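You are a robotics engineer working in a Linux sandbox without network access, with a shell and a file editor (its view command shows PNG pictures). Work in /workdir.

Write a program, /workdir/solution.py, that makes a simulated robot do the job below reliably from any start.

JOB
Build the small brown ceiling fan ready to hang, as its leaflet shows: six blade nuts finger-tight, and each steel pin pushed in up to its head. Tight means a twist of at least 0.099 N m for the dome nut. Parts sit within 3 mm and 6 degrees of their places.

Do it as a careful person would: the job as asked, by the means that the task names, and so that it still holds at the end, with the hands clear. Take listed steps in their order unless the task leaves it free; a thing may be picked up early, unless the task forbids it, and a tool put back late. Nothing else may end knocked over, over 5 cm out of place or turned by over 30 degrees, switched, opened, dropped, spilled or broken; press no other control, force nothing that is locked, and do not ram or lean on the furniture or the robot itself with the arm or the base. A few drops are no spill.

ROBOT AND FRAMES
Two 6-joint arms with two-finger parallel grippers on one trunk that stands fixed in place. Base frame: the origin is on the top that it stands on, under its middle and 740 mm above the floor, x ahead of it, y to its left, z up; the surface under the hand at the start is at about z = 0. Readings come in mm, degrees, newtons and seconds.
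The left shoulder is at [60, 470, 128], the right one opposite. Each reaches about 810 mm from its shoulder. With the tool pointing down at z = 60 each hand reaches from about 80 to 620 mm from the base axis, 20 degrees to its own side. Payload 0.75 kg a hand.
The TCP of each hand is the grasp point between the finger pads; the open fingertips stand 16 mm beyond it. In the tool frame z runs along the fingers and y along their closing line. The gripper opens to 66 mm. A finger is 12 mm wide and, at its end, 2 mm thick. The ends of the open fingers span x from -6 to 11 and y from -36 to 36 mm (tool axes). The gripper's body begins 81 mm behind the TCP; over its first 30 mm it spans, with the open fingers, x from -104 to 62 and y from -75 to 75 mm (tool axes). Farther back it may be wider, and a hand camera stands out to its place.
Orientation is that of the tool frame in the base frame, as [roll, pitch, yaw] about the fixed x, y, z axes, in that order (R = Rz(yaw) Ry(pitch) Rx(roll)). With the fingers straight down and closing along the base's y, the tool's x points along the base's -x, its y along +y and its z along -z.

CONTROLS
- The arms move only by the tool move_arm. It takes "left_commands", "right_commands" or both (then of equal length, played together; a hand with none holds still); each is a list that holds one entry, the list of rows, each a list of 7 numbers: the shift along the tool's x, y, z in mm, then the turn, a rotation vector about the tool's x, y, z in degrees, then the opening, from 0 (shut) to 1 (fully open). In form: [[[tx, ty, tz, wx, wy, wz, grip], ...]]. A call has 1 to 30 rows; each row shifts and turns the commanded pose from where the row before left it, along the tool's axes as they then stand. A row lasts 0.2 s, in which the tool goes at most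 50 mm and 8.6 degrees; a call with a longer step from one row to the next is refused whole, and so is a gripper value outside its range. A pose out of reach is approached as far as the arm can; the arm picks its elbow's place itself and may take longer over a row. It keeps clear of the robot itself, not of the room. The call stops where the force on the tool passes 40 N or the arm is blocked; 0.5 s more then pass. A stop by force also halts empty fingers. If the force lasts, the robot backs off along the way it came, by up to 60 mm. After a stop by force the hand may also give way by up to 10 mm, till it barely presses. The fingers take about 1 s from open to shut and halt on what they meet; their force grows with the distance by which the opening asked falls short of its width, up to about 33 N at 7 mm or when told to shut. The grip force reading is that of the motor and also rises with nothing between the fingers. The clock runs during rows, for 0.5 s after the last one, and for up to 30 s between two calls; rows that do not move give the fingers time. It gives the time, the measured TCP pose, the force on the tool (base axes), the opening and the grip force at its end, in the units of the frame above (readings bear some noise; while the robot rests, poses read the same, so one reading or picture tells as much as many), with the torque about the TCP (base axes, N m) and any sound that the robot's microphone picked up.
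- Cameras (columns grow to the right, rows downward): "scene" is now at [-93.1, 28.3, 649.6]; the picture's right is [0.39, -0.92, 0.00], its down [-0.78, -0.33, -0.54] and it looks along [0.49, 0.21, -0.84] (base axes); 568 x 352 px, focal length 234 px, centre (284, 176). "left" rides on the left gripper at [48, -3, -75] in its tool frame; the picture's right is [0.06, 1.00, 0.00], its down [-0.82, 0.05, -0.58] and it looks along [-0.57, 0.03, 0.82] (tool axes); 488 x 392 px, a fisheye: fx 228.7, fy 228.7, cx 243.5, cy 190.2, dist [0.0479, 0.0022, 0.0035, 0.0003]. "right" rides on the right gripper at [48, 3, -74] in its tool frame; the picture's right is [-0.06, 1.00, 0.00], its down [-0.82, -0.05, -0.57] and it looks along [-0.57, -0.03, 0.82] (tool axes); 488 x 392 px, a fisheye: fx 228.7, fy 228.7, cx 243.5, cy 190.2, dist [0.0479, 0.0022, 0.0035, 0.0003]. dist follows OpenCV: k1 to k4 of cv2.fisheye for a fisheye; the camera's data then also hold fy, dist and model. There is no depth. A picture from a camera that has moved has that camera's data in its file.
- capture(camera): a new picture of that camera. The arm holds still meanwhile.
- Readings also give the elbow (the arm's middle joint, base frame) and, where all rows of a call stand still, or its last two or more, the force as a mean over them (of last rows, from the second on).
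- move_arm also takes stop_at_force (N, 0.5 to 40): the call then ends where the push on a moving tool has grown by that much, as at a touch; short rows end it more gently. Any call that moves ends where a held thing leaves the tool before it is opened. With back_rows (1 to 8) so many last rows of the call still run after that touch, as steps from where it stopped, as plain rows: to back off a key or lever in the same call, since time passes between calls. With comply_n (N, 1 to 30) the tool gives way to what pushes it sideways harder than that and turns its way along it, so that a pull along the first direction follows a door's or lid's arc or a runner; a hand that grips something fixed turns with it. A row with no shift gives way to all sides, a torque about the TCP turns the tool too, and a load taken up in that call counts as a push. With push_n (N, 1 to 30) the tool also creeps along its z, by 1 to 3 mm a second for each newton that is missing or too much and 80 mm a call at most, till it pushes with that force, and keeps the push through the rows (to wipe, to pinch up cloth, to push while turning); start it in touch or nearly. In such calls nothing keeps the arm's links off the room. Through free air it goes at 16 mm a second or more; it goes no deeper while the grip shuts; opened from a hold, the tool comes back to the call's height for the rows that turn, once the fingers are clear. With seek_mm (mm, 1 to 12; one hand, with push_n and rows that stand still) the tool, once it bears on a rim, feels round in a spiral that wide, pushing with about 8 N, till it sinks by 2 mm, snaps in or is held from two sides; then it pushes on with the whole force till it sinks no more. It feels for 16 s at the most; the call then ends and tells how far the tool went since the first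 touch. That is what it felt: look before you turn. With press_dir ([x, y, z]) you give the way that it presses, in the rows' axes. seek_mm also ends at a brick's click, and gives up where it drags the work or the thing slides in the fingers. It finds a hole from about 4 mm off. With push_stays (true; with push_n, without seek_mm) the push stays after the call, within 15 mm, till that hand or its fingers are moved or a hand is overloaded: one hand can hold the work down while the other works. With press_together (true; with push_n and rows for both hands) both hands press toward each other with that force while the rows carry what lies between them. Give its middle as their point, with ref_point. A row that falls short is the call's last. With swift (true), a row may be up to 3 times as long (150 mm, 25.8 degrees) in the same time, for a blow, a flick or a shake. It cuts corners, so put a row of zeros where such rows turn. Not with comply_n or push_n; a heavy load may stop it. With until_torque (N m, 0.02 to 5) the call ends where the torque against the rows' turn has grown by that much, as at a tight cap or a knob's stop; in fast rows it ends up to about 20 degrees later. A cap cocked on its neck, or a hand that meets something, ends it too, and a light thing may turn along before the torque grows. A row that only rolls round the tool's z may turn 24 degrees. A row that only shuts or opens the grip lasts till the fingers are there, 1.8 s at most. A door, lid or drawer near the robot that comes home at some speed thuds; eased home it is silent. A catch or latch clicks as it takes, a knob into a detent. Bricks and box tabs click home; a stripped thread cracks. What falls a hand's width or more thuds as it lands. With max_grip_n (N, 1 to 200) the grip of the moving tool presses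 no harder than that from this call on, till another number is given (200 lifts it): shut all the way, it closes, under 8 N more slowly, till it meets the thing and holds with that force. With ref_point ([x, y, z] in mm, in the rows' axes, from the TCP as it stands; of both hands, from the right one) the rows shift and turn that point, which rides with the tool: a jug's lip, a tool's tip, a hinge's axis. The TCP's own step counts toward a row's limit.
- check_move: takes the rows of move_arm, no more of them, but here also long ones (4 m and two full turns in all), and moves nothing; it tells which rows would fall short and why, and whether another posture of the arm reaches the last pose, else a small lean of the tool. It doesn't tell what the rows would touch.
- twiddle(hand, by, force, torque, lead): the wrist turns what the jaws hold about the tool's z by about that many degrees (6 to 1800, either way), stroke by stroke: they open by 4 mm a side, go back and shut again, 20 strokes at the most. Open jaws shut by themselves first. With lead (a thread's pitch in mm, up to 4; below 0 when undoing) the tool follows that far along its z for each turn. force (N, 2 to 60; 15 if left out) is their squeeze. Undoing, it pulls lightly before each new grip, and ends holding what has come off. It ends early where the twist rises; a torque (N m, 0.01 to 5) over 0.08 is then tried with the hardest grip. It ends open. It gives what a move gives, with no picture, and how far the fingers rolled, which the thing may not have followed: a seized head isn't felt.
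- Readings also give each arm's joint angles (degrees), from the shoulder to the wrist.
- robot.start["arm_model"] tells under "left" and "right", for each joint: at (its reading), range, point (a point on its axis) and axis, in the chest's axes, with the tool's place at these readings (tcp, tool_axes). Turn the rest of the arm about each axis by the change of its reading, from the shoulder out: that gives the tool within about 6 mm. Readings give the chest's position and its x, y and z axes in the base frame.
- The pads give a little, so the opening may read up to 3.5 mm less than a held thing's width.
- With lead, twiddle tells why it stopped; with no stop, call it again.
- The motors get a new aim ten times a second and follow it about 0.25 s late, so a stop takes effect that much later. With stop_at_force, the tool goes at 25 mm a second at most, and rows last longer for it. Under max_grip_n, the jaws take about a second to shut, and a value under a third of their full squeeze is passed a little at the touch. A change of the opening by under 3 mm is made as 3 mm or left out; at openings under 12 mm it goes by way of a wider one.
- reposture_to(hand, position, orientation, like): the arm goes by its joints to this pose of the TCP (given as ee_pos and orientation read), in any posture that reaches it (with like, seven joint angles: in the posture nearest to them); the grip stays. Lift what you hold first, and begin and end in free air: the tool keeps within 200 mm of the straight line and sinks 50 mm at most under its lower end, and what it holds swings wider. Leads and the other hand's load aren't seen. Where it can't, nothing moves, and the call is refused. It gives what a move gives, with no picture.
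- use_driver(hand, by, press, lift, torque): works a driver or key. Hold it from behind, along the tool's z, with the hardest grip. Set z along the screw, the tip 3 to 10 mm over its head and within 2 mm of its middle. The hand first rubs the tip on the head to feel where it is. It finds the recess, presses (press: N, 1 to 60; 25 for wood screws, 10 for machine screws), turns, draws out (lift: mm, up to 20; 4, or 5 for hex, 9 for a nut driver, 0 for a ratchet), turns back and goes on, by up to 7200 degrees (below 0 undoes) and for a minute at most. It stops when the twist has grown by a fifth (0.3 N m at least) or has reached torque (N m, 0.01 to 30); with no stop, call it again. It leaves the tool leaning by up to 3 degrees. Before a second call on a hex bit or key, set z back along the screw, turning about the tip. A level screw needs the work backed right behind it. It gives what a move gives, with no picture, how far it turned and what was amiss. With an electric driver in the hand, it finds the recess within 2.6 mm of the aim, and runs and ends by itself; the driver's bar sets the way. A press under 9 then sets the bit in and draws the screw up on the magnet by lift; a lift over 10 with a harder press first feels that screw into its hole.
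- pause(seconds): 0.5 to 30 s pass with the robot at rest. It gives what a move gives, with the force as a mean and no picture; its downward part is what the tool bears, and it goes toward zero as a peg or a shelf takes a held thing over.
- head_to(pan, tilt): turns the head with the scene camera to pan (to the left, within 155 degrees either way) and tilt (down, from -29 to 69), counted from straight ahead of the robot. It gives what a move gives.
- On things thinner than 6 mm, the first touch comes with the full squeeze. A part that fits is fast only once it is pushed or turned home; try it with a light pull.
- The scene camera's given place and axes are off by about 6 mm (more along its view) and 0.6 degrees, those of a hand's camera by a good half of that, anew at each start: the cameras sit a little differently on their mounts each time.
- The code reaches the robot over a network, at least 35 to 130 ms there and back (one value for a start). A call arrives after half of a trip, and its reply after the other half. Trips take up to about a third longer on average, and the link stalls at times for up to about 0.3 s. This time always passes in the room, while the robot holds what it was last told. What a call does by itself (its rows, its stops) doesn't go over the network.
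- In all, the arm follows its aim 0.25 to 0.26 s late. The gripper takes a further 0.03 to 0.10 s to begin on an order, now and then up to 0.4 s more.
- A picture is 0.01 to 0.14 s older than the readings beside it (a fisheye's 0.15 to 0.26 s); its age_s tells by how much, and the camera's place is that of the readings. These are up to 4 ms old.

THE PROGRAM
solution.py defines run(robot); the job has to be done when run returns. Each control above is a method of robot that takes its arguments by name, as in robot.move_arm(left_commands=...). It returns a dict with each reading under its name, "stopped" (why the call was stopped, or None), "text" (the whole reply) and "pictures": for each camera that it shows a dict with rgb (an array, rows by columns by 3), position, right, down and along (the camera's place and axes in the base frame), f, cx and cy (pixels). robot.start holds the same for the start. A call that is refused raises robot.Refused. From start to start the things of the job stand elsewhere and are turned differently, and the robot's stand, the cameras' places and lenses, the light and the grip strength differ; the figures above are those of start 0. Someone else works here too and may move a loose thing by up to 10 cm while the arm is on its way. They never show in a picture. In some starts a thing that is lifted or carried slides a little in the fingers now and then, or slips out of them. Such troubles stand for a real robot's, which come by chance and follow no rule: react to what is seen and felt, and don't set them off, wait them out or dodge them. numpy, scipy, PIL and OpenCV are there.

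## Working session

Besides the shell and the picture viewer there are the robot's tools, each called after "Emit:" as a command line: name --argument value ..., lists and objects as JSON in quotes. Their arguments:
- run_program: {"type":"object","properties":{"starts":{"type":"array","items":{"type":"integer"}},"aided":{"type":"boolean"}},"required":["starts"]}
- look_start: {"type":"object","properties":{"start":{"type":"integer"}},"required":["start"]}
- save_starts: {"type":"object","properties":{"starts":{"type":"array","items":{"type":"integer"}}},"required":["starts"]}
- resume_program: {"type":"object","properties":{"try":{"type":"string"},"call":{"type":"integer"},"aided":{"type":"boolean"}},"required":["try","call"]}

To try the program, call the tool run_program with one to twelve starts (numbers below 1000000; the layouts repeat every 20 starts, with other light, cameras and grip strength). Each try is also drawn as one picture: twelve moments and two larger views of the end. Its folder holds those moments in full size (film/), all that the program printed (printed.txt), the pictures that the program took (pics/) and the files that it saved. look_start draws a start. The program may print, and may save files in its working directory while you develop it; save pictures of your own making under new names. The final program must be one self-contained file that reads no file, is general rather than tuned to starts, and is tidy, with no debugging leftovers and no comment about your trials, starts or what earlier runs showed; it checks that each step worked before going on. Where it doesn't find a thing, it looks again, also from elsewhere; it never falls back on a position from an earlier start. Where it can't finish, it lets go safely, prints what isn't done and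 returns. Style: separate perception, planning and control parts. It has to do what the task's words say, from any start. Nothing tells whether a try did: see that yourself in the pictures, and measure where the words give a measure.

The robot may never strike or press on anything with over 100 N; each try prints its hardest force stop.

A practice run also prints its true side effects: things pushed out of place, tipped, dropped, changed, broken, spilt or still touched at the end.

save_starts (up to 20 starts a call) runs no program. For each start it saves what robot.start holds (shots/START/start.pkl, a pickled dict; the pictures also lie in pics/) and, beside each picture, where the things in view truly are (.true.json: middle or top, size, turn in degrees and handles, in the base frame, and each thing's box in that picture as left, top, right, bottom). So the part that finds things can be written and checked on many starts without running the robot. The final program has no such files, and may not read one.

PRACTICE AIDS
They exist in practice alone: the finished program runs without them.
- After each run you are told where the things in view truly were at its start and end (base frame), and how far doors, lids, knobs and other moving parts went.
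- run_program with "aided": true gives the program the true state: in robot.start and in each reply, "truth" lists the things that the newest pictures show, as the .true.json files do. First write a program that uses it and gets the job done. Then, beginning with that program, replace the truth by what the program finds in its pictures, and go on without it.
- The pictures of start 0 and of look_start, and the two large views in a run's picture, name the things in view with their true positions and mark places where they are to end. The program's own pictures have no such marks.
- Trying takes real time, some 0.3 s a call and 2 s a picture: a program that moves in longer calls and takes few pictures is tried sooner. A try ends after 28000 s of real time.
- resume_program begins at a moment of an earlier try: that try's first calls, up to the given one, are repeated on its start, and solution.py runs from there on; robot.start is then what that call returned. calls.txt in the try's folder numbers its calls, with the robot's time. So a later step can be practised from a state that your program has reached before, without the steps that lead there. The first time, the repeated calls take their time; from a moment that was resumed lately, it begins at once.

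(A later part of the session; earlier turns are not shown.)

```bash
cd /workdir; cat src/c_vision.py src/d_chain.py
```

```text
# ======================================================================================
# Perception: pictures, and the fitting of shapes to their edges
# ======================================================================================

def given_pose(picture):
    axes = np.array([picture["right"], picture["down"], picture["along"]], float).T
    return pose(picture["position"], Rotation.from_matrix(axes).as_matrix())


def blurred(image, sigma):
    return cv2.GaussianBlur(image, (0, 0), sigma)


def lookup(image, uv):
    """An image's values at places between its pixels; uv has the shape rows x columns x 2."""
    uv = uv.astype(np.float32)
    return cv2.remap(image, uv[..., 0], uv[..., 1], cv2.INTER_LINEAR, borderMode=cv2.BORDER_REPLICATE)


def blank(mask, uv, border):
    """Clear the convex hull of some pixels, and a border round it."""
    outline = cv2.convexHull(np.rint(np.clip(uv, -2000, 2000)).astype(np.int32))
    cv2.fillConvexPoly(mask, outline, 0)
    cv2.polylines(mask, [outline], True, 0, border)


class View:
    """A picture with its lens, the camera's pose T, and the mask of pixels that show the room."""

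    def __init__(self, picture, T, tint=None):
        self.rgb, self.T = np.asarray(picture["rgb"]), T
        self.focal = np.array([picture["f"], picture.get("fy", picture["f"])])
        self.centre = np.array([picture["cx"], picture["cy"]])
        self.dist = picture.get("dist")
        self.size = np.array(self.rgb.shape[1::-1])
        self.free = np.zeros(self.rgb.shape[:2], np.uint8)
        self.free[3:-3, 3:-3] = 1
        if self.dist is not None:
            corners = cv2.connectedComponents((blurred(self.rgb.max(2), 2) < 12).astype(np.uint8))[1]
            rim = np.isin(corners, [k for k in corners[[0, 0, -1, -1], [0, -1, 0, -1]] if k])
            rows, columns = np.indices(rim.shape)
            rim &= np.hypot(columns - self.centre[0], rows - self.centre[1]) > 0.5 * self.size[0]
            self.free[cv2.dilate(rim.astype(np.uint8), np.ones((13, 13))) > 0] = 0
        self.tint, self.maps = tint, {}

    @property
    def eye(self):
        return self.T[:3, 3]

    def bend(self, angle):
        k, s = self.dist, angle * angle
        return 1 + s * (k[0] + s * (k[1] + s * (k[2] + s * k[3])))

    def project(self, points):
        q = (points - self.eye) @ self.T[:3, :3]
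        if self.dist is None:
            return self.centre + self.focal * q[..., :2] / np.maximum(q[..., 2:], 1e-3)
        r = np.maximum(np.hypot(q[..., :1], q[..., 1:2]), 1e-9)
        angle = np.arctan2(r, q[..., 2:])
        return self.centre + self.focal * q[..., :2] * angle * self.bend(np.minimum(angle, 1.5)) / r

    def rays(self, uv):
        q = (np.asarray(uv, float) - self.centre) / self.focal
        if self.dist is None:
            return unit(np.concatenate([q, 1 + 0 * q[..., :1]], -1)) @ self.T[:3, :3].T
        r = angle = np.linalg.norm(q, axis=-1, keepdims=True)
        for _ in range(8):
            angle = r / self.bend(angle)
        return np.concatenate([unit(q) * np.sin(angle), np.cos(angle)], -1) @ self.T[:3, :3].T

    def on_level(self, uv, z=0.0):
        d = self.rays(uv)
        return self.eye + d * (z - self.eye[2]) / np.minimum(d[..., 2:], -1e-3)

    def pixels(self, uv):
        """Flat indices of the nearest pixels; those outside go to the masked border."""
        u = np.clip(np.rint(uv), 0, self.size - 1).astype(np.int32)
        return u[..., 1] * self.size[0] + u[..., 0]

    def shows(self, points):
        return self.free.ravel()[self.pixels(self.project(points))] > 0

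    def mask_fingers(self, tool, width):
        s = np.linspace(0, 1, 5)[:, None, None, None]
        for side in (-1, 1):
            corners = apply(tool, finger_corners(width, side))
            for a, b in zip(corners, corners[1:]):
                rings = np.stack([a, b])
                uv = self.project(rings + s * (np.roll(rings, 1, 1) - rings)).reshape(-1, 2)
                blank(self.free, uv, 5)

    def cached(self, key, make):
        if key not in self.maps:
            self.maps[key] = make()
        return self.maps[key]

    @property
    def smooth(self):
        return self.cached("smooth", lambda: blurred(self.rgb.astype(np.float32), 0.6))

    @property
    def colour(self):
        """Redness, yellowness and brightness, as logarithms."""
        def make():
            r, g, b = np.moveaxis(np.log(blurred(self.rgb.astype(np.float32), 0.8) + 4), 2, 0)
            return np.dstack([r - g, g - b, g])
        return self.cached("colour", make)

    def table_colour(self):
        """The median colour of the table top in front of the robot."""
        grid = brick(np.arange(130, 530, 8), np.arange(-500, 500, 8), [0])
        seen = self.colour.reshape(-1, 3)[self.pixels(self.project(grid[self.shows(grid)]))]
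        if self.tint is not None:
            seen = seen[np.abs(seen[:, :2] - self.tint[:2]).max(1) < 0.05]
        return np.median(seen, axis=0) if len(seen) > 40 else self.tint

    def paint(self, paint):
        """For each pixel, from 0 to 1, how much it looks like that paint."""
        def make():
            table = self.cached("table", self.table_colour)
            tint = table if self.tint is None else self.tint
            red, yellow, light = np.moveaxis(self.colour - np.float32([*tint[:2], table[2]]), 2, 0)
            grey = ramp(-red - yellow, 0.08, 0.22)
            return {BROWN: lambda: ramp(red - 0.2 * yellow, 0.04, 0.12) * ramp(yellow, 0.4, 0.28),
                    BRASS: lambda: ramp(yellow - 0.5 * np.maximum(red, 0), 0.15, 0.35),
                    STEEL: lambda: grey * ramp(light, -1.1, -0.7),
                    BLACK: lambda: ramp(-red - yellow, 0.02, 0.15) * ramp(light, -0.35, -0.7),
                    CREAM: lambda: ramp(light, 0.15, 0.4) * ramp(red, -0.02, -0.08),
                    SHADE: lambda: ramp(light, -0.5, -1.3)}[paint]().astype(np.float32)
        return self.cached(("paint", paint), make)

    def edge_maps(self, reach):
        """Strength of the edges within reach of each pixel, for eight directions of their normals."""
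        def thin():
            image = self.colour * np.float32([3, 1.5, 1])
            gx, gy = (cv2.Sobel(image, cv2.CV_32F, *order, scale=0.125) for order in ((1, 0), (0, 1)))
            xx, xy, yy = (gx * gx).sum(2), (gx * gy).sum(2), (gy * gy).sum(2)
            slopes = [np.sqrt(np.abs(xx * c * c + 2 * xy * c * s + yy * s * s))
                      for c, s in drum((1, 0), sides=16)[:8, :2].astype(np.float32)]
            excess = [np.maximum(slopes[k] - 1.3 * slopes[k - 4] - 0.008, 0) for k in range(8)]
            return [e / (e + 0.04) for e in excess]

        def make():
            kernel = cv2.getStructuringElement(cv2.MORPH_ELLIPSE, (2 * reach - 1,) * 2)
            wide = [cv2.dilate(e, kernel) for e in self.cached("thin", thin)]
            return np.stack([((e - 0.6 * cv2.blur(e, (10 * reach + 5,) * 2)) * self.free).ravel() for e in wide])
        return self.cached(("edges", reach), make)

    def forget(self):
        self.maps.clear()


def hidden(eye, points, triangles):
    """Which of the points lie behind one of the triangles."""
    t, d = (triangles - eye).astype(np.float32), (points - eye).astype(np.float32)
    if not len(t) or not len(d):
        return np.zeros(len(d), bool)
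    axis = unit(unit(d).mean(0))
    cone = np.arccos(np.clip(unit(d) @ axis, -1, 1).min())
    centres, sizes = t.mean(1), np.linalg.norm(t - t.mean(1, keepdims=True), axis=2).max(1)
    ranges = np.linalg.norm(centres, axis=1)
    off = np.arccos(np.clip(centres @ axis / ranges, -1, 1)) - np.arcsin(np.minimum(sizes / ranges, 1))
    normals = np.cross(t[:, 1] - t[:, 0], t[:, 2] - t[:, 0])
    depths = (normals * t[:, 0]).sum(1)
    keep = (depths < 0) & ((off < cone) | (sizes > ranges))
    t, behind = t[keep], d @ normals[keep].T < depths[keep]
    for i in range(3):
        behind &= d @ np.cross(t[:, i - 1], t[:, i]).T <= 0
    return behind.any(1)


class Outline:
    """Points along those edges of a mesh that a view shows, with outward normals in the picture."""

    def __init__(self, view, mesh, T, blockers, most=400):
        self.view = view
        eye = apply(inv(T), view.eye)
        e = mesh.edges
        sight = unit(eye - (e[:, :3] + e[:, 3:6]) / 2)
        f1, f2 = (e[:, 6:9] * sight).sum(1), (e[:, 9:12] * sight).sum(1)
        marks = e[:, 12] == Mesh.MARK
        rims = ((f1 > 0) != (f2 > 0)) & ~marks
        keep = np.where(marks, f1 > 0.25, rims | (e[:, 12] == Mesh.CREASE) & (f1 > 0))
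        e, sight, marks, rims = e[keep], sight[keep], marks[keep], rims[keep]
        a, b = apply(T, e[:, :3]), apply(T, e[:, 3:6])
        ends = np.r_[0, np.cumsum(np.minimum(np.linalg.norm(view.project(a) - view.project(b), axis=1), 600))]
        self.spacing = max(2.0, ends[-1] / most / 2)
        s = np.arange(self.spacing / 2, ends[-1], self.spacing)
        i = np.searchsorted(ends, s) - 1
        points = a[i] + ((s - ends[i]) / (ends[i + 1] - ends[i]))[:, None] * (b[i] - a[i])
        inside = view.shows(points)
        i, points = i[inside], points[inside]
        R = T[:3, :3]
        lift = np.where(marks[:, None], e[:, 6:9], unit(e[:, 6:9] + e[:, 9:12]))
        lifted = points + (0.25 * lift + 0.4 * sight)[i] @ R.T
        seen = ~hidden(view.eye, lifted, np.vstack([apply(T, mesh.triangles), blockers]))
        i, points = i[seen], points[seen]
        uv = view.project(points)
        along = unit(view.project(points + 0.05 * unit(b - a)[i]) - uv)
        outward = view.project(points + 0.05 * np.where(marks[:, None], e[:, 9:12], lift)[i] @ R.T) - uv
        normals = along[:, ::-1] * (-1, 1)
        self.normals = normals * np.where((normals * outward).sum(1) < 0, -1, 1)[:, None]
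        self.local, self.paints = apply(inv(T), points), e[i, 13].astype(int)
        self.rims, self.borders = rims[i], (rims | marks)[i]

    def __len__(self):
        return len(self.local)

    def slopes(self, T):
        """The points' pixels, and how these move as the pose is nudged."""
        uv = self.view.project(apply(T, self.local))
        moves = [self.view.project(apply(nudged(T, step), self.local)) - uv for step in 0.01 * np.eye(6)]
        return uv, np.stack(moves, -1) / 0.01

    def contrast(self, uv, gap):
        """How much more of its paint lies inside than outside each border point."""
        result = np.zeros(uv.shape[:-1], np.float32)
        for paint in np.unique(self.paints[self.borders]):
            k = self.borders & (self.paints == paint)
            image, step = self.view.paint(paint).ravel(), gap * self.normals[k]
            result[..., k] = (image[self.view.pixels(uv[..., k, :] - step)]
                              - image[self.view.pixels(uv[..., k, :] + step)])
        return result

    def crossings(self, uv, reach):
        """Offsets along the normals at which the picture has edges, and the strengths of these."""
        s = np.arange(-reach - 1, reach + 1.01, 0.5)
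        line = uv[:, None] + s[:, None] * self.normals[:, None]
        along = self.normals[:, None, ::-1] * (-1, 1)
        profile = sum(lookup(self.view.smooth, line + k * along) for k in (-1, 0, 1)) / 3
        slope = np.linalg.norm(profile[:, 2:] - profile[:, :-2], axis=2)
        left, mid, right = slope[:, :-2], slope[:, 1:-1], slope[:, 2:]
        offsets = s[2:-2] + 0.25 * np.clip((left - right) / np.minimum(left - 2 * mid + right, -1e-6), -1, 1)
        relative = np.maximum(mid - 1.5, 0) / (profile[:, 2:-2].mean(2) + 25)
        strengths = ((mid > left) & (mid >= right)) * relative ** 2 / (relative ** 2 + 0.07 ** 2)
        gain = self.contrast(np.moveaxis(line[:, 2:-2], 1, 0), 2.0).T
        return offsets, strengths * np.where(self.borders[:, None], 0.75 + 0.35 * gain, 0.6)


class Fit:
    """A fitted pose with its covariance, and how well the pictures bear it out."""

    def __init__(self, T, C, information=None, support=0.0, count=0, score=0.0, contrast=0.0):
        self.T, self.C, self.information = T, C, information
        self.support, self.count, self.score, self.contrast = support, count, score, contrast


def outlines(views, mesh, T, blockers, most=400):
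    found = [Outline(view, mesh, T, blockers, most) for view in views]
    return [o for o in found if len(o) >= 6]


def search(mesh, T, C, views, blockers, keep):
    """The best few poses on a grid over all that the covariance C allows, with the grid's step in pixels."""
    found = outlines(views, mesh, T, blockers, 160)
    if not found:
        return [], 0
    slopes = [o.slopes(T) for o in found]
    values, vectors = np.linalg.eigh(C)
    root = vectors * np.sqrt(np.maximum(values, 0))
    across = np.vstack([np.einsum("ni,nij->nj", o.normals, J) for o, (_, J) in zip(found, slopes)]) @ root
    powers, axes = np.linalg.eigh(2 * across.T @ across / len(across))
    pixels = np.sqrt(np.maximum(powers, 1e-9))
    if pixels.max() < 1.2:
        return [(0.0, T)], 1
    for reach in (1, 2, 3, 4, 6, 8, 12):
        counts = np.rint(2.4 * pixels / (reach + 1.2) - 0.2)
        if np.prod(2 * counts + 1) * len(across) < 2.5e6:
            break
    ranges = [np.arange(-n, n + 1) * (reach + 1.2) / p for n, p in zip(counts, pixels)]
    grid = np.stack(np.meshgrid(*ranges), -1).reshape(-1, 6)
    grid = grid[(grid ** 2).sum(1) < 8]
    steps = grid @ (root @ axes).T
    scores = -0.01 * (grid ** 2).sum(1)
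    for o, (uv, J) in zip(found, slopes):
        places = np.float32(uv) + (np.float32(steps) @ np.float32(J.reshape(-1, 6).T)).reshape(len(steps), -1, 2)
        bins = np.rint(np.arctan2(o.normals[:, 1], o.normals[:, 0]) * 8 / np.pi).astype(int) % 8
        edges = o.view.edge_maps(reach)[bins, o.view.pixels(places)]
        scores += (edges + 0.4 * o.contrast(places, reach + 1.5)).sum(1) / len(across)
    best = []
    while len(best) < keep and scores.max() > (0.7 * best[0][0] if best else -9):
        k = scores.argmax()
        best.append((scores[k], nudged(T, steps[k])))
        scores[np.linalg.norm((grid - grid[k]) * pixels, axis=1) < 1.9 * (reach + 1.2)] = -9
    return best, reach


def refine(mesh, T, guess, C, views, blockers, widths):
    """Draw the pose T to the nearest edges, within ever fewer pixels. The last unknown is the edges' swell."""
    prior = np.diag(np.full(7, 1 / 0.25 ** 2))
    prior[:6, :6] = np.linalg.inv(C + 1e-6 * np.eye(6))
    for width in widths:
        found = outlines(views, mesh, T, blockers)
        if not found:
            return Fit(guess, C)
        rows, offsets, strengths, contrasts = [], [], [], []
        for o in found:
            uv, J = o.slopes(T)
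            rows.append(np.c_[np.einsum("ni,nij->nj", o.normals, J), o.borders])
            crossing, strength = o.crossings(uv, np.ceil(2.5 * width))
            offsets.append(crossing), strengths.append(strength), contrasts.append(o.contrast(uv, 2.0)[o.rims])
        A, offsets, strengths = np.vstack(rows), np.vstack(offsets), np.vstack(strengths)
        trust = min(1.0, 150 / len(A)) / 0.5 ** 2
        away, step = np.r_[difference(guess, T), 0], np.zeros(7)
        for sigma in width * np.array([1, 1, 0.85, 0.7, 0.7, 0.7]):
            weights = strengths * np.exp(-0.5 * ((offsets - (A @ step)[:, None]) / sigma) ** 2)
            total = weights.sum(1)
            aims = (weights * offsets).sum(1) / (total + 1e-9)
            w = trust * total / (total + 0.25) / max(1.0, sigma)
            H = A.T @ (w[:, None] * A)
            step = np.linalg.solve(H + prior, A.T @ (w * aims) - prior @ away)
        T = nudged(T, step[:6])
    near = (strengths * np.exp(-0.5 * ((offsets - (A @ step)[:, None]) / 0.8) ** 2)).max(1)
    borders = A[:, 6] > 0
    support = float(np.minimum(near[borders] / 0.5, 1).mean()) if borders.any() else 0.0
    contrasts = np.concatenate(contrasts)
    contrast = float(contrasts.mean()) if len(contrasts) else 0.0
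    surprise = (away + step) @ prior @ (away + step)
    information = H[:6, :6] - np.outer(H[:6, 6], H[:6, 6]) / (H[6, 6] + prior[6, 6])
    return Fit(T, np.linalg.inv(information + prior[:6, :6]), information, support, len(A),
               near.mean() + 0.2 * contrast - 0.003 * surprise, contrast)


def fit(mesh, guesses, views, blockers=None, keep=2):
    """The pose of a mesh that best suits the views, near one of the guesses: pairs of pose and covariance."""
    blockers = np.zeros((0, 3, 3)) if blockers is None else blockers
    starts = []
    for guess, C in guesses:
        best, reach = search(mesh, guess, C, views, blockers, keep)
        starts += [(score, T, guess, C, reach) for score, T in best]
    results = [Fit(*guesses[0])]
    for _, T, guess, C, reach in sorted(starts, key=lambda s: -s[0])[:keep + (len(guesses) > 1)]:
        widths = [reach + 1.0] * (1 + (reach > 2)) + [2.0] * (reach > 1) + [1.3, 0.9]
        results.append(refine(mesh, T, guess, C, views, blockers, widths))
    return max(results, key=lambda r: r.score if r.count else -9.0)


# ======================================================================================
# Kinematics of an arm, and its calibration against things that its camera sees
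# ======================================================================================

MOUNT_ERROR = (3.0, 3.0, 6.0, 0.4, 0.4, 0.4)


def hinge(axis, angle):
    c, s = np.cos(np.radians(angle)), np.sin(np.radians(angle))
    i, j = (axis + 1) % 3, (axis + 2) % 3
    T = np.eye(4)
    T[i, i], T[i, j], T[j, i], T[j, j] = c, -s, s, c
    return T


def read_pose(reply, side):
    return pose(reply[side + "_ee_pos"],
                Rotation.from_euler("xyz", reply[side + "_orientation"], degrees=True).as_matrix())


class Chain:
    """Six joints with a spherical wrist. At zero angles the arm stands upright."""

    AXES = (2, 1, 1, 2, 1, 2)

    def __init__(self, start, side):
        model = start["arm_model"][side]
        self.used = [i for i, (low, high) in enumerate(model["range"]) if high > low]
        at, points, axes, ranges = (np.array(model[key], float)[self.used] for key in ("at", "point", "axis", "range"))
        self.shoulder = points[1] + np.array([0, 0, start["chest position"][2]])
        self.signs, self.links = np.ones(6), []
        joints = [points[1], points[1], points[2], points[2], points[4], points[4]]
        T = np.eye(4)
        for i, axis in enumerate(self.AXES):
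            self.links.append(pose(apply(inv(T), joints[i])))
            self.signs[i] = np.sign(T[:3, axis] @ axes[i])
            T = T @ self.links[i] @ hinge(axis, self.signs[i] * at[i])
        self.hand = inv(T) @ pose(model["tcp"], np.array(model["tool_axes"], float).T)
        self.hand = pose(self.hand[2, 3] * EZ, rot(heading(self.hand[:3, 0]) * EZ))
        self.upper, self.fore = self.links[2][[0, 2], 3], self.links[4][2, 3]
        self.links[0], self.links[4] = pose(self.shoulder), shift(z=self.fore)
        self.links[2] = shift(self.upper[0], 0, self.upper[1])
        self.limits = np.sort(ranges * self.signs[:, None], axis=1)

    def angles(self, readings):
        return np.array(readings, float)[self.used] * self.signs

    def readings(self, q):
        result = np.zeros(7)
        result[self.used] = q * self.signs
        return result.tolist()

    def frames(self, q):
        result, T = [], np.eye(4)
        for link, axis, angle in zip(self.links, self.AXES, q):
            T = T @ link @ hinge(axis, angle)
            result.append(T)
        return result + [T @ self.hand]

    def tool(self, q):
        return self.frames(q)[-1]

    def solve(self, T, near=None):
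        """Joint angles for a tool pose, elbow up; with the wrist bent forward, or else nearest to near."""
        flange = T @ inv(self.hand)
        d = flange[:3, 3] - self.shoulder
        out, length, upper = np.hypot(d[0], d[1]), np.linalg.norm(d), np.linalg.norm(self.upper)
        cosine = (upper ** 2 + length ** 2 - self.fore ** 2) / (2 * upper * length)
        if abs(cosine) > 1:
            return None
        slope = np.arctan2(out, d[2]) - np.arccos(cosine)
        fore = np.degrees(np.arctan2(out - upper * np.sin(slope), d[2] - upper * np.cos(slope))) % 360
        lift = np.degrees(slope - np.arctan2(*self.upper))
        M = (hinge(2, heading(d)) @ hinge(1, fore))[:3, :3].T @ flange[:3, :3]
        roll, bend = heading(M[:, 2]), np.degrees(np.arccos(np.clip(M[2, 2], -1, 1)))
        twist = heading((hinge(2, roll) @ hinge(1, bend))[:3, :3].T @ M[:, 0])
        q = np.array([heading(d), lift, fore - lift, roll, bend, twist])
        if near is None:
            return q
        options = [near + wrap(o - near) for o in (q, q + (0, 0, 0, 180, -2 * bend, 180))]
        return min(options, key=lambda o: np.abs(o - near).sum())

    def loads(self, q):
        """Rough torques of the arm's own weight on its joints, in N m."""
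        F = self.frames(q)
        masses = [((F[1][:3, 3] + F[2][:3, 3]) / 2, 1.2, 2), ((F[2][:3, 3] + F[4][:3, 3]) / 2, 1.4, 3),
                  (apply(F[6], (-5, 0, -120)), 0.9, 6)]
        torques = np.zeros(6)
        for point, mass, joints in masses:
            for j in range(1, joints):
                lever, axis = point - F[j][:3, 3], F[j][:3, self.AXES[j]]
                torques[j] += 0.00981 * mass * (lever[0] * axis[1] - lever[1] * axis[0])
        return torques


def fit_fingers(pictures, mount, tint):
    """The tool's pose in the axes of its camera, from the fingers' edges in pictures at full opening."""
    rows = []
    for side in (-1, 1):
        p = (FINGER_EDGES + (0, FULL_OPENING / 2, 0)) * (1, side, 1)
        for a, b, s, t, out in ((0, 1, 0.1, 0.9, (0, -side, 1)), (1, 2, 0.02, 0.85, (0, -side, 0)),
                                (0, 4, 0.03, 0.6, (1, side, 1))):
            rows.append([*(p[a] + s * (p[b] - p[a])), *(p[a] + t * (p[b] - p[a])), *unit((1, 0, -1)), *unit(out),
                         Mesh.MARK, BLACK])
    views = [View(picture, np.eye(4), tint) for picture in pictures]
    for view in views:
        view.maps["table"] = tint
    guess = inv(mount)
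    return fit(Mesh(edges=np.array(rows)), [(guess, spread(MOUNT_ERROR, np.eye(4), guess))], views, keep=4)


class Calibration:
    """Where a hand truly is for given joint readings.

    The unknowns are an offset and a give under load for each joint, the error of the camera's mount, and the
    place and heading of a landmark on the table that the camera has seen from several sides.
    """

    SIGMAS = np.r_[[1.5] * 6, 0.001, 0.3, 0.5, 0.5, 0.5, 0.001, MOUNT_ERROR, 15, 15, 10]

    def __init__(self, chain, mount):
        self.chain, self.given_mount = chain, mount
        self.x, self.C = np.zeros(len(self.SIGMAS)), np.diag(self.SIGMAS ** 2)
        self.anchor, self.fingers, self.sightings = np.eye(4), None, []

    def offsets(self, q, x=None, loads=None):
        x = self.x if x is None else x
        return x[:6] + x[6:12] * (self.chain.loads(q) if loads is None else loads)

    def tool(self, q):
        return self.chain.tool(q + self.offsets(q))

    def solve(self, T, near=None):
        true = self.chain.solve(T, near)
        return None if true is None else true - self.offsets(true - self.offsets(true))

    def mount(self, x=None):
        return nudged(self.given_mount, (self.x if x is None else x)[12:18])

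    def landmark(self, x=None):
        x = self.x if x is None else x
        return self.anchor @ shift(x[18], x[19]) @ hinge(2, x[20])

    def predicted(self, q, x, loads):
        """The landmark's pose in the camera's axes."""
        return inv(self.chain.tool(q + self.offsets(q, x, loads)) @ self.mount(x)) @ self.landmark(x)

    def doubt(self, q):
        """Covariance of the landmark's pose as the camera should see it."""
        loads = self.chain.loads(q)
        seen = self.predicted(q, self.x, loads)
        J = np.array([difference(seen, self.predicted(q, self.x + step, loads)) / 0.01
                      for step in 0.01 * np.eye(len(self.x))]).T
        return J @ self.C @ J.T + self.noise(seen)

    @staticmethod
    def noise(seen):
        return spread([0.3] * 3 + [0.1] * 3, np.eye(4), seen)

    @staticmethod
    def whitener(found, extra):
        return np.linalg.cholesky(np.linalg.inv(np.linalg.inv(found.information + 1e-4 * np.eye(6)) + extra)).T

    def see_fingers(self, found):
        self.fingers = found.T, self.whitener(found, spread([0.4] * 3 + [0.3] * 3))

    def sighting(self, q, camera, found):
        seen = inv(camera) @ found.T
        return q, self.chain.loads(q), seen, self.whitener(found, self.noise(seen))

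    def misfits(self, x):
        return [W @ difference(seen, self.predicted(q, x, loads)) for q, loads, seen, W in self.sightings]

    def update(self):
        def residuals(x):
            blocks = self.misfits(x)
            if self.fingers:
                blocks.append(self.fingers[1] @ difference(self.fingers[0], inv(self.mount(x))))
            return np.reshape(blocks, (-1, 6))

        for k in range(4):
            r = residuals(self.x)
            w = np.repeat(1 / (1 + (r ** 2).sum(1) / 15), 6) ** (k / 3)
            J = np.array([(residuals(self.x + step) - r).ravel() / 0.01 for step in 0.01 * np.eye(len(self.x))]).T
            self.C = np.linalg.inv(J.T @ (w[:, None] * J) + np.diag(self.SIGMAS ** -2))
            self.x = self.x - self.C @ (J.T @ (w * r.ravel()) + self.x / self.SIGMAS ** 2)
```

```bash
cd /workdir; cat src/e_scene.py src/f_planning.py src/g_grasps.py
```

```text
# ======================================================================================
# Perception: finding the parts on the table
# ======================================================================================

TABLE_AREA = (90.0, 620.0, -420.0, 540.0)


class Thing:
    """A part and where it is. It is loose until it is fitted to the fan, and firm once it has no play there."""

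    def __init__(self, kind, T):
        self.kind, self.T, self.fitted, self.firm = kind, T, False, False

    @property
    def middle(self):
        return apply(self.T, self.kind.middle)


def on_table(T, place, yaw, height=0.6, tilt=0.4):
    """A guess for a resting part, with the doubt about its place and its heading."""
    return T, spread([place, place, height, tilt, tilt, yaw], pose(T[:3, 3]), T)


def level(T):
    """The nearest pose that stands upright on the table."""
    return shift(T[0, 3], T[1, 3]) @ turn(z=heading(T[:3, 0]))


def blockers_of(things):
    return np.vstack([np.zeros((0, 3, 3))] + [apply(t.T, t.kind.mesh.triangles) for t in things])


def lumps_of(things):
    return [(lump, t.T) for t in things for lump in t.kind.lumps]


def around(point, reach):
    return (max(point[0] - reach, TABLE_AREA[0]), min(point[0] + reach, TABLE_AREA[1]),
            max(point[1] - reach, TABLE_AREA[2]), min(point[1] + reach, TABLE_AREA[3]))


class TableMap:
    """Several views laid flat on levels over the table, without the lumps that are known already."""

    def __init__(self, views, lumps, area, step, border):
        self.views, self.step, self.border = views, step, int(border / step) + 2
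        self.xs, self.ys = (np.arange(low - self.border * step, high + self.border * step, step)
                            for low, high in (area[:2], area[2:]))
        self.layers, self.masks = {}, [view.free.copy() for view in views]
        for view, mask in zip(views, self.masks):
            for lump, T in lumps:
                points = apply(T, lump.skin)
                ahead = points[unit(points - view.eye) @ view.T[:3, 2] > 0.2]
                if len(ahead) > 2:
                    blank(mask, view.project(ahead), 3)

    def layer(self, paint, z):
        """How much each place on that level looks like the paint, and how well it is seen."""
        if (paint, z) not in self.layers:
            points = np.dstack(np.broadcast_arrays(self.xs[:, None], self.ys, z))
            total = seen = 0
            for view, mask in zip(self.views, self.masks):
                k = view.pixels(view.project(points))
                weight = mask.ravel()[k] * 400.0 / np.linalg.norm(points - view.eye, axis=2)
                total, seen = total + weight * view.paint(paint).ravel()[k], seen + weight
            self.layers[paint, z] = np.float32([total, seen]) / np.float32(seen + 0.1)
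        return self.layers[paint, z]

    def mean(self, paint, points):
        total, b = 0, self.border
        for x, y, z in points:
            i, j = round(x / self.step), round(y / self.step)
            layer = self.layer(paint, 2 * self.step * round(z / self.step / 2))
            total = total + layer[:, b + i:len(self.xs) - b + i, b + j:len(self.ys) - b + j]
        return total[0] / np.maximum(total[1], 0.6 * len(points))

    def peaks(self, kind, rest, period, count):
        """The poses at which a part's paint fills its inside and stops at its border."""
        skin = apply(rest, kind.skin)
        directions = drum((1, 0), sides=12)
        halo = skin[(skin @ directions.T).argmax(0)] + max(6.0, 2 * self.step) * directions
        halo[:, 2] = apply(rest, kind.core)[:, 2].mean()
        oblong = np.ptp(skin[:, :2], axis=0).max() > 1.7 * np.ptp(skin[:, :2], axis=0).min()
        yaws = np.arange(0, period, 6 if kind.radius > 60 else 15) if oblong else [0]
        scores = []
        for yaw in yaws:
            sides = np.array([self.mean(kind.paint, side) for side in apply(turn(z=yaw), halo).reshape(4, 3, 3)])
            inside = self.mean(kind.paint, apply(turn(z=yaw) @ rest, kind.core))
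            scores.append(inside - 0.5 * sides.mean(0) - 0.5 * sides.max(0))
        scores = np.array(scores)
        best = blurred(scores.max(0), 0.7)
        size = 2 * int(0.4 * np.ptp(skin[:, :2], axis=0).min() / self.step) + 3
        tops = np.argwhere((best >= cv2.dilate(best, np.ones((size, size)))) & (best > 0.05))
        tops = sorted(tops, key=lambda ij: -best[tuple(ij)])[:count]
        return [(best[i, j], shift(self.xs[i + self.border], self.ys[j + self.border])
                 @ turn(z=yaws[scores[:, i, j].argmax()]) @ rest, oblong) for i, j in tops]


def best_views(views, kind, T, blockers, count):
    """The views that show most of a part."""
    sizes = [len(o) * o.spacing for o in (Outline(view, kind.mesh, T, blockers, 80) for view in views)]
    return [views[k] for k in np.argsort(sizes)[::-1][:count] if sizes[k] > 12]


def turned(T, yaw, about=None):
    """T turned about an upright line through a point, or through its origin."""
    about = T[:3, 3] if about is None else about
    return pose(about) @ turn(z=yaw) @ pose(-about) @ T


def headings(kind, T, period, oblong, place):
    """Guesses that cover the headings which a part found at about T may have."""
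    if not period:
        return [on_table(T, place, 0.1)]
    yaws = np.arange(0, period, 180 if oblong else 15)
    return [on_table(turned(T, yaw, apply(T, kind.middle)), place, 6) for yaw in yaws]


def overlaps(kind, T, things):
    core = apply(T, kind.core)
    return any(((apply(inv(t.T), core) @ lump.planes[:, :3].T + lump.planes[:, 3]).max(1) < 1).mean() > 0.3
               for t in things for lump in t.kind.lumps)


def detect(kind, views, known, count, area=TABLE_AREA, fixtures=()):
    """Up to count parts of a kind that rest within an area; each comes with its fit and its holder."""
    step = 4.0 if kind.radius > 40 else 2.0
    table = TableMap(views, lumps_of(known) + list(fixtures), area, step, np.abs(kind.skin).max() + 25)
    blockers, found = blockers_of(known), []
    for rest, period, holder in RESTS[kind]:
        for score, T, oblong in table.peaks(kind, rest, period, 2 * count + 3):
            chosen = best_views(views, kind, T, blockers, 3)
            if chosen:
                result = fit(kind.mesh, headings(kind, T, period, oblong, step + 1.5), chosen, blockers)
                result.merit = result.support + 0.5 * result.contrast + 0.5 * score
                base = level(result.T @ inv(rest))
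                result.T, result.holder = base @ rest, holder and (holder, base)
                found.append(result)
    taken, results = list(known), []
    for result in sorted(found, key=lambda r: -r.merit):
        if len(results) < count and result.merit > 0.9 and not overlaps(kind, result.T, taken):
            taken.append(Thing(kind, result.T))
            results.append(result)
    return results


def drilled(T, holes, views, yaws):
    """T turned by that one of the yaws which lays its y along some cross holes: pairs of height and barrel radius."""
    disc = np.vstack([drum((1.2, 0), sides=4), drum((2.6, 0), sides=8)])

    def plainness(yaw):
        total = 0.0
        for (height, barrel), side, view in itertools.product(holes, (-1, 1), views):
            X = T @ turn(z=yaw)
            mouth = apply(X, np.c_[disc[:, 0], side * np.sqrt(barrel ** 2 - disc[:, 0] ** 2), height + disc[:, 1]])
            sight = view.eye - mouth.mean(0)
            if angle_between(sight, side * X[:3, 1]) < 68 and view.shows(mouth).all():
                colours = lookup(view.colour, view.project(mouth + np.outer((0, -7, 7), X[:3, 2])[:, None]))
                contrast = np.linalg.norm((colours[1:] - colours[0]) * (3, 1.5, 1), axis=2).min(0)
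                total += np.minimum(contrast, 0.8).mean() / np.linalg.norm(sight)
        return total
    return T @ turn(z=max(yaws, key=plainness))


def find_backdrop(view):
    """Lumps for the leaflet and the other pale boards that stand behind the parts, leaning back."""
    xs, lumps = np.arange(330, 900, 4), []
    for y in np.arange(TABLE_AREA[2], 440, 30):
        points = brick(xs, y + np.arange(0, 31, 10), [0]).reshape(len(xs), -1, 3)
        pale = lookup(np.maximum(view.paint(STEEL), view.paint(CREAM)), view.project(points))
        onward = cv2.blur(pale, (1, 25), anchor=(0, 0))
        hits = ((pale > 0.6) & (onward > 0.7)).any(1)
        if hits.any():
            x = xs[hits.argmax()] - 3
            corners = [(x + dx, y + dy, z) for dx, z in ((0, 0), (200, 0), (115, 310), (200, 310)) for dy in (0, 30)]
            lumps.append((Lump(np.array(corners, float), 100), np.eye(4)))
    return lumps


# ======================================================================================
# Planning: free space and ways through it
# ======================================================================================

class Trouble(Exception):
    """A step cannot go on as it was planned."""


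class Obstacles:
    """Convex lumps at their places, over the table."""

    def __init__(self, placed):
        self.planes = [lump.planes @ inv(T) for lump, T in placed]
        self.middles = np.array([apply(T, lump.middle) for lump, T in placed])
        self.radii = np.array([lump.radius for lump, _ in placed])

    def gap(self, points, margins, limit=30.0, table=True):
        """The least distance of the points, less their margins, to anything; at most limit."""
        least = min(limit, (points[:, 2] - margins).min()) if table else limit
        near = cdist(points, self.middles) - self.radii - margins[:, None] < least
        for k in np.nonzero(near.any(0))[0]:
            planes, chosen = self.planes[k], near[:, k]
            least = min(least, ((points[chosen] @ planes[:, :3].T + planes[:, 3]).max(1) - margins[chosen]).min())
        return least


class Room:
    """All that is known to stand on the table."""

    def __init__(self, shoulders):
        self.things, self.holders, self.boards = [], [], []
        self.fixtures = [(Lump(drum((55, 0), (55, 110)), 100), np.eye(4)),
                         (Lump(drum((40, 110), (40, 700)), 100), np.eye(4))]
        for x, y, _ in shoulders:
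            self.fixtures += [(Lump(drum((108, 0), (108, 25), (70, 60)), 100), shift(x, y)),
                              (Lump(drum((75, 0), (75, 170)), 100), shift(x, y))]

    def loose(self, kind=None):
        return [t for t in self.things if not t.fitted and kind in (None, t.kind)]

    def others(self, *things):
        return [t for t in self.things if t not in things]

    def obstacles(self, without=(), extra=()):
        return Obstacles(self.fixtures + self.boards + self.holders + lumps_of(self.others(*without)) + list(extra))


def finger_skin():
    corners = finger_corners(0, 1)
    return np.vstack([Lump(np.vstack([a, b]), spacing).skin
                      for a, b, spacing in zip(corners, corners[1:], (3.5, 6, 8, 10, 10))])


FINGER_SKIN = finger_skin()
BODY_SKIN = np.vstack([Lump(points, 14).skin for points in HAND_BODY])


def hand_skin(width):
    """Points on the hand, and margins for them that grow with their distance from the fingertips."""
    finger = FINGER_SKIN + (0, width / 2, 0)
    points = np.vstack([finger, finger * (1, -1, 1), BODY_SKIN])
    return points, 0.6 + 0.045 * (FINGERTIP - points[:, 2])


class Planner:
    """Postures and routes of one arm."""

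    REACH = np.array([7.5, 7.5, 6.0, 3.5, 3.5, 3.0])

    def __init__(self, calibration):
        self.calibration, self.chain = calibration, calibration.chain
        self.limits = self.chain.limits + (6, -6)
        self.limits[2], self.limits[4, 0] = (24, 150), 14
        self.random = np.random.default_rng(0)

    def posture(self, T):
        q = self.calibration.solve(T)
        if q is None or (q < self.limits[:, 0]).any() or (q > self.limits[:, 1]).any():
            return None
        return q if np.hypot(*(T[:2, 3] - self.chain.shoulder[:2])) > 160 else None

    def strain(self, q):
        """A cost for postures near the joints' limits."""
        room = np.minimum(q - self.limits[:, 0], self.limits[:, 1] - q)
        return float((ramp(room, 25, 0) ** 2).sum())

    def gap(self, q, obstacles, width, load=None, table=True):
        """Free distance round the arm; load holds the points of what it carries, in the tool's axes."""
        frames = self.chain.frames(q + self.calibration.offsets(q))
        shoulder, elbow, wrist = (frames[k][:3, 3] for k in (1, 2, 4))
        links = np.vstack([np.linspace((shoulder + elbow) / 2, elbow, 4), np.linspace(elbow, wrist, 9)])
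        points, margins = hand_skin(width)
        if load is not None:
            points, margins = np.vstack([points, load]), np.r_[margins, np.zeros(len(load))]
        points, margins = np.vstack([apply(frames[-1], points), links]), np.r_[margins, np.full(len(links), 52)]
        return obstacles.gap(points, margins, table=table)

    def least_gap(self, poses, obstacles, width, load=None):
        """The least distance to things along straight lines through the poses; below zero if there is no way."""
        least, last = 30.0, None
        for A, B in zip(poses, poses[1:] or poses):
            for s in np.linspace(0, 1, int(distance(A, B) / 12) + 2):
                q = self.posture(blend(A, B, s))
                if q is None or last is not None and np.abs(q - last).max() > 25:
                    return -99.0
                least, last = min(least, self.gap(q, obstacles, width, load, table=False)), q
                if least < 0:
                    return least
        return least

    def length(self, a, b):
        return np.linalg.norm((a - b) * self.REACH, axis=-1)

    def route(self, start, goal, obstacles, width, load=None, margin=16.0):
        """Postures between which the arm can go straight in its joints."""
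        ends = [(q, self.gap(q, obstacles, width, load) - 1) for q in (start, goal)]

        def free(a, b):
            n = int(self.length(a, b) / 12) + 2
            for k in self.random.permutation(n):
                q = a + (b - a) * k / (n - 1)
                needed = min([margin] + [gap + 0.12 * self.length(q, end) for end, gap in ends])
                if self.gap(q, obstacles, width, load) < needed:
                    return False
            return True

        if free(start, goal):
            return [start, goal]
        trees = [[[start]], [[goal]]]
        for k in range(500):
            tree, other = trees[k % 2], trees[1 - k % 2]
            scatter = min(0.4 + k / 60, 2.5) * np.array([14, 12, 14, 14, 16, 25])
            q = start + (goal - start) * self.random.random() + scatter * (self.random.normal(size=6) - np.eye(6)[1])
            q = np.clip(q, self.limits[:, 0], self.limits[:, 1])
            branch = min(tree, key=lambda path: self.length(path[-1], q))
            q = branch[-1] + (q - branch[-1]) * min(1.0, 300 / (self.length(branch[-1], q) + 1e-9))
            if self.posture(self.calibration.tool(q)) is None or not free(branch[-1], q):
                continue
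            tree.append(branch + [q])
            meet = min(other, key=lambda path: self.length(path[-1], q))
            if free(q, meet[-1]):
                return shortened((tree[-1] + meet[::-1])[::-1 if k % 2 else 1], free)
        raise Trouble("no free way for the arm")

    def vantages(self, target, reach, attitudes, obstacles, width=FULL_OPENING, load=None):
        """Those postures with the given yaws and leans from which the camera sees a target beyond the fingers."""
        for yaw, lean in attitudes:
            tool = pose(target, pointing(yaw, lean))
            q = self.posture(tool @ pose(-self.calibration.mount()[:3, 3] - reach * (rot(-15 * EY) @ EZ)))
            if q is not None and self.gap(q, obstacles, width, load) > 15:
                yield q


def shortened(path, free):
    result, i = [path[0]], 0
    while i < len(path) - 1:
        i = next(j for j in range(len(path) - 1, i, -1) if j == i + 1 or free(path[i], path[j]))
        result.append(path[i])
    return result


# ======================================================================================
# Planning: how to hold a part so that it can be taken at one place and left at another
# ======================================================================================

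APPROACH, LIFT = 45.0, 45.0


class Grasp:
    """A way to hold a part whose width between the pads is known.

    The tool has a yaw and a lean in the part's frame, and the point lies depth beyond its TCP and pad along its x.
    A grasp that does not mount is good for moving the part on the table only.
    """

    def __init__(self, point, yaw, lean, depth, width, cost, mounts=True, pad=4.0, slack=12.0):
        self.point, self.T = point, pose(point, pointing(yaw, lean)) @ shift(-pad, 0, -depth)
        self.width, self.opening, self.cost, self.mounts = width, width + slack, cost, mounts


def tips_over(height, lean):
    """The height of the fingertips' middle when their lower corner is at that height."""
    return height + 5.2 * abs(np.sin(np.radians(lean)))


def both_ways(*leans):
    return [sign * lean for lean in leans for sign in (1, -1)]


GRASPS = {
    BLADE: [Grasp((50, 0, tips_over(3, lean)), yaw, lean, 16, 21, abs(lean) / 30 + yaw / 180, yaw == 0, slack=16)
            for yaw in (0, 180) for lean in [0] + both_ways(10, 20, 30)],
    NUT: [Grasp((0, 0, 1.8), 0, 0, 16, 13, 0, pad=0)]
    + [Grasp((0, 0, tips_over(1.2, lean)), 0, lean, 14.5, 13, abs(lean) / 30, False, slack=10)
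       for lean in (15, 25, 35, 45, -15, -30)],
    ROD: [Grasp((0, 0, z), yaw, lean, 6, 20, (z - 110) / 100 + (75 - lean) / 50 + abs(yaw + 45) / 60)
          for z, lean in ((110, 65), (125, 75), (150, 75), (150, 55), (170, 35)) for yaw in (-15, -30, -45, -60)],
    PIN: [Grasp((0, 0, -4.2), 0, lean, 16, 12.5, abs(lean - 143) / 20, slack=10) for lean in (130, 137, 143, 148)],
    BELL: [Grasp((0, 0, 60.5), 0, lean, 9, 34, abs(lean - 60) / 40 if lean > 0 else 0.8)
           for lean in (52, 60, 68, -48, -56)]
    + [Grasp((0, 0, tips_over(54, lean)), 0, lean, 16, 34, 0.3, False) for lean in (0, 25)],
    RING: [Grasp((0, 0, 7), 0, lean, 13, 36, abs(lean - 50) / 40) for lean in (44, 50, 55)]
    + [Grasp((0, 0, tips_over(1.5, lean)), 0, lean, 16, 36, 0.3, False) for lean in (0, 25, -25)],
    CUP: [Grasp((8 * np.sign(lean), side * 42, 44), 0, lean, 16, 4, abs(lean - 45) / 40 if lean > 0 else 0.8, slack=12)
          for side in (-1, 1) for lean in (35, 45, 55, -40)]
    + [Grasp((0, 42, 41), 0, 0, 16, 4, 0.3, False, slack=12)],
    SHACKLE: [Grasp((0, 0, 50), 0, lean, 9, 28, abs(lean - 35) / 40, abs(lean) > 15)
              for lean in (0, 25, 35, 45, 55, -25, -40)],
    REEL: [Grasp((0, 0, 0), 0, lean, 11, 30, abs(abs(lean) - 65) / 60) for lean in both_ways(*range(35, 146, 10))],
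}


class Place:
    """A pose at which a part is taken or left; turns about its z by the period do as well (0: by any angle).

    The way leads out of a fit, in the room's axes. A part that lies free has none.
    """

    def __init__(self, T, period, way=None):
        self.T, self.period, self.way = T, period, way


class Stance:
    """A grasp at a place: the poses of the part and of the tool, and the way by which the two leave together."""

    def __init__(self, grasp, T, way, cost):
        self.grasp, self.T, self.tool, self.way, self.cost = grasp, T, T @ grasp.T, way, cost


def reachable_stances(planner, place, grasp, near):
    points, margins = hand_skin(grasp.opening)
    for angle in np.arange(0, 360, place.period or 15):
        T = place.T @ turn(z=angle)
        tool = T @ grasp.T
        roll = abs(angle_between(tool[:3, 1], EZ) - 90)
        if tool[2, 2] > 0 or place.way is None and roll > 8 or (apply(tool, points)[:, 2] - margins).min() < -1.5:
            continue
        ways = [LIFT * EZ, 3 * EZ - APPROACH * tool[:3, 2]] if place.way is None else [place.way]
        for rank, way in enumerate(ways):
            postures = [planner.posture(X) for X in (tool, moved(tool, way), tool @ shift(z=-APPROACH))]
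            if all(q is not None for q in postures):
                cost = np.mean([planner.strain(q) for q in postures]) * 2 + planner.length(postures[0], near) / 1500
                yield Stance(grasp, T, way, cost + roll / 30 + 0.5 * rank)


def best_stance(planner, kind, places, grasp, obstacles, near):
    """The cheapest stance with a free way for the open hand and for the loaded one, or None."""
    best, load = None, apply(inv(grasp.T), kind.skin)
    options = [s for place in places for s in reachable_stances(planner, place, grasp, near)]
    for s in sorted(options, key=lambda s: s.cost):
        if best and s.cost >= best.cost:
            break
        away = moved(s.tool, s.way)
        gap = planner.least_gap([s.tool, s.tool @ shift(z=-APPROACH)], obstacles, grasp.opening)
        if gap >= 0:
            gap = min(gap, planner.least_gap([s.tool, away], obstacles, grasp.width))
        loaded = [blend(s.tool, away, 0.1), away] if places[0].way is None else [away]
        if gap >= 0 and planner.least_gap(loaded, obstacles, grasp.width, load) >= 0:
            s.cost += 2 * ramp(gap, 8, 0) ** 2
            best = s if best is None or s.cost < best.cost else best
    return best


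def plan_transfer(planner, kind, start, ends, obstacles, near):
    """The stances in which to take a part and to leave it at one of the ends, or None."""
    best, least = None, np.inf
    for grasp in sorted(GRASPS[kind], key=lambda g: g.cost):
        if grasp.cost + 0.5 < least and (grasp.mounts or ends[0].way is None):
            first = best_stance(planner, kind, [start], grasp, obstacles, near)
            last = first and best_stance(planner, kind, ends, grasp, obstacles, planner.posture(first.tool))
            if last and grasp.cost + first.cost + last.cost < least:
                best, least = (first, last), grasp.cost + first.cost + last.cost
    return best
```

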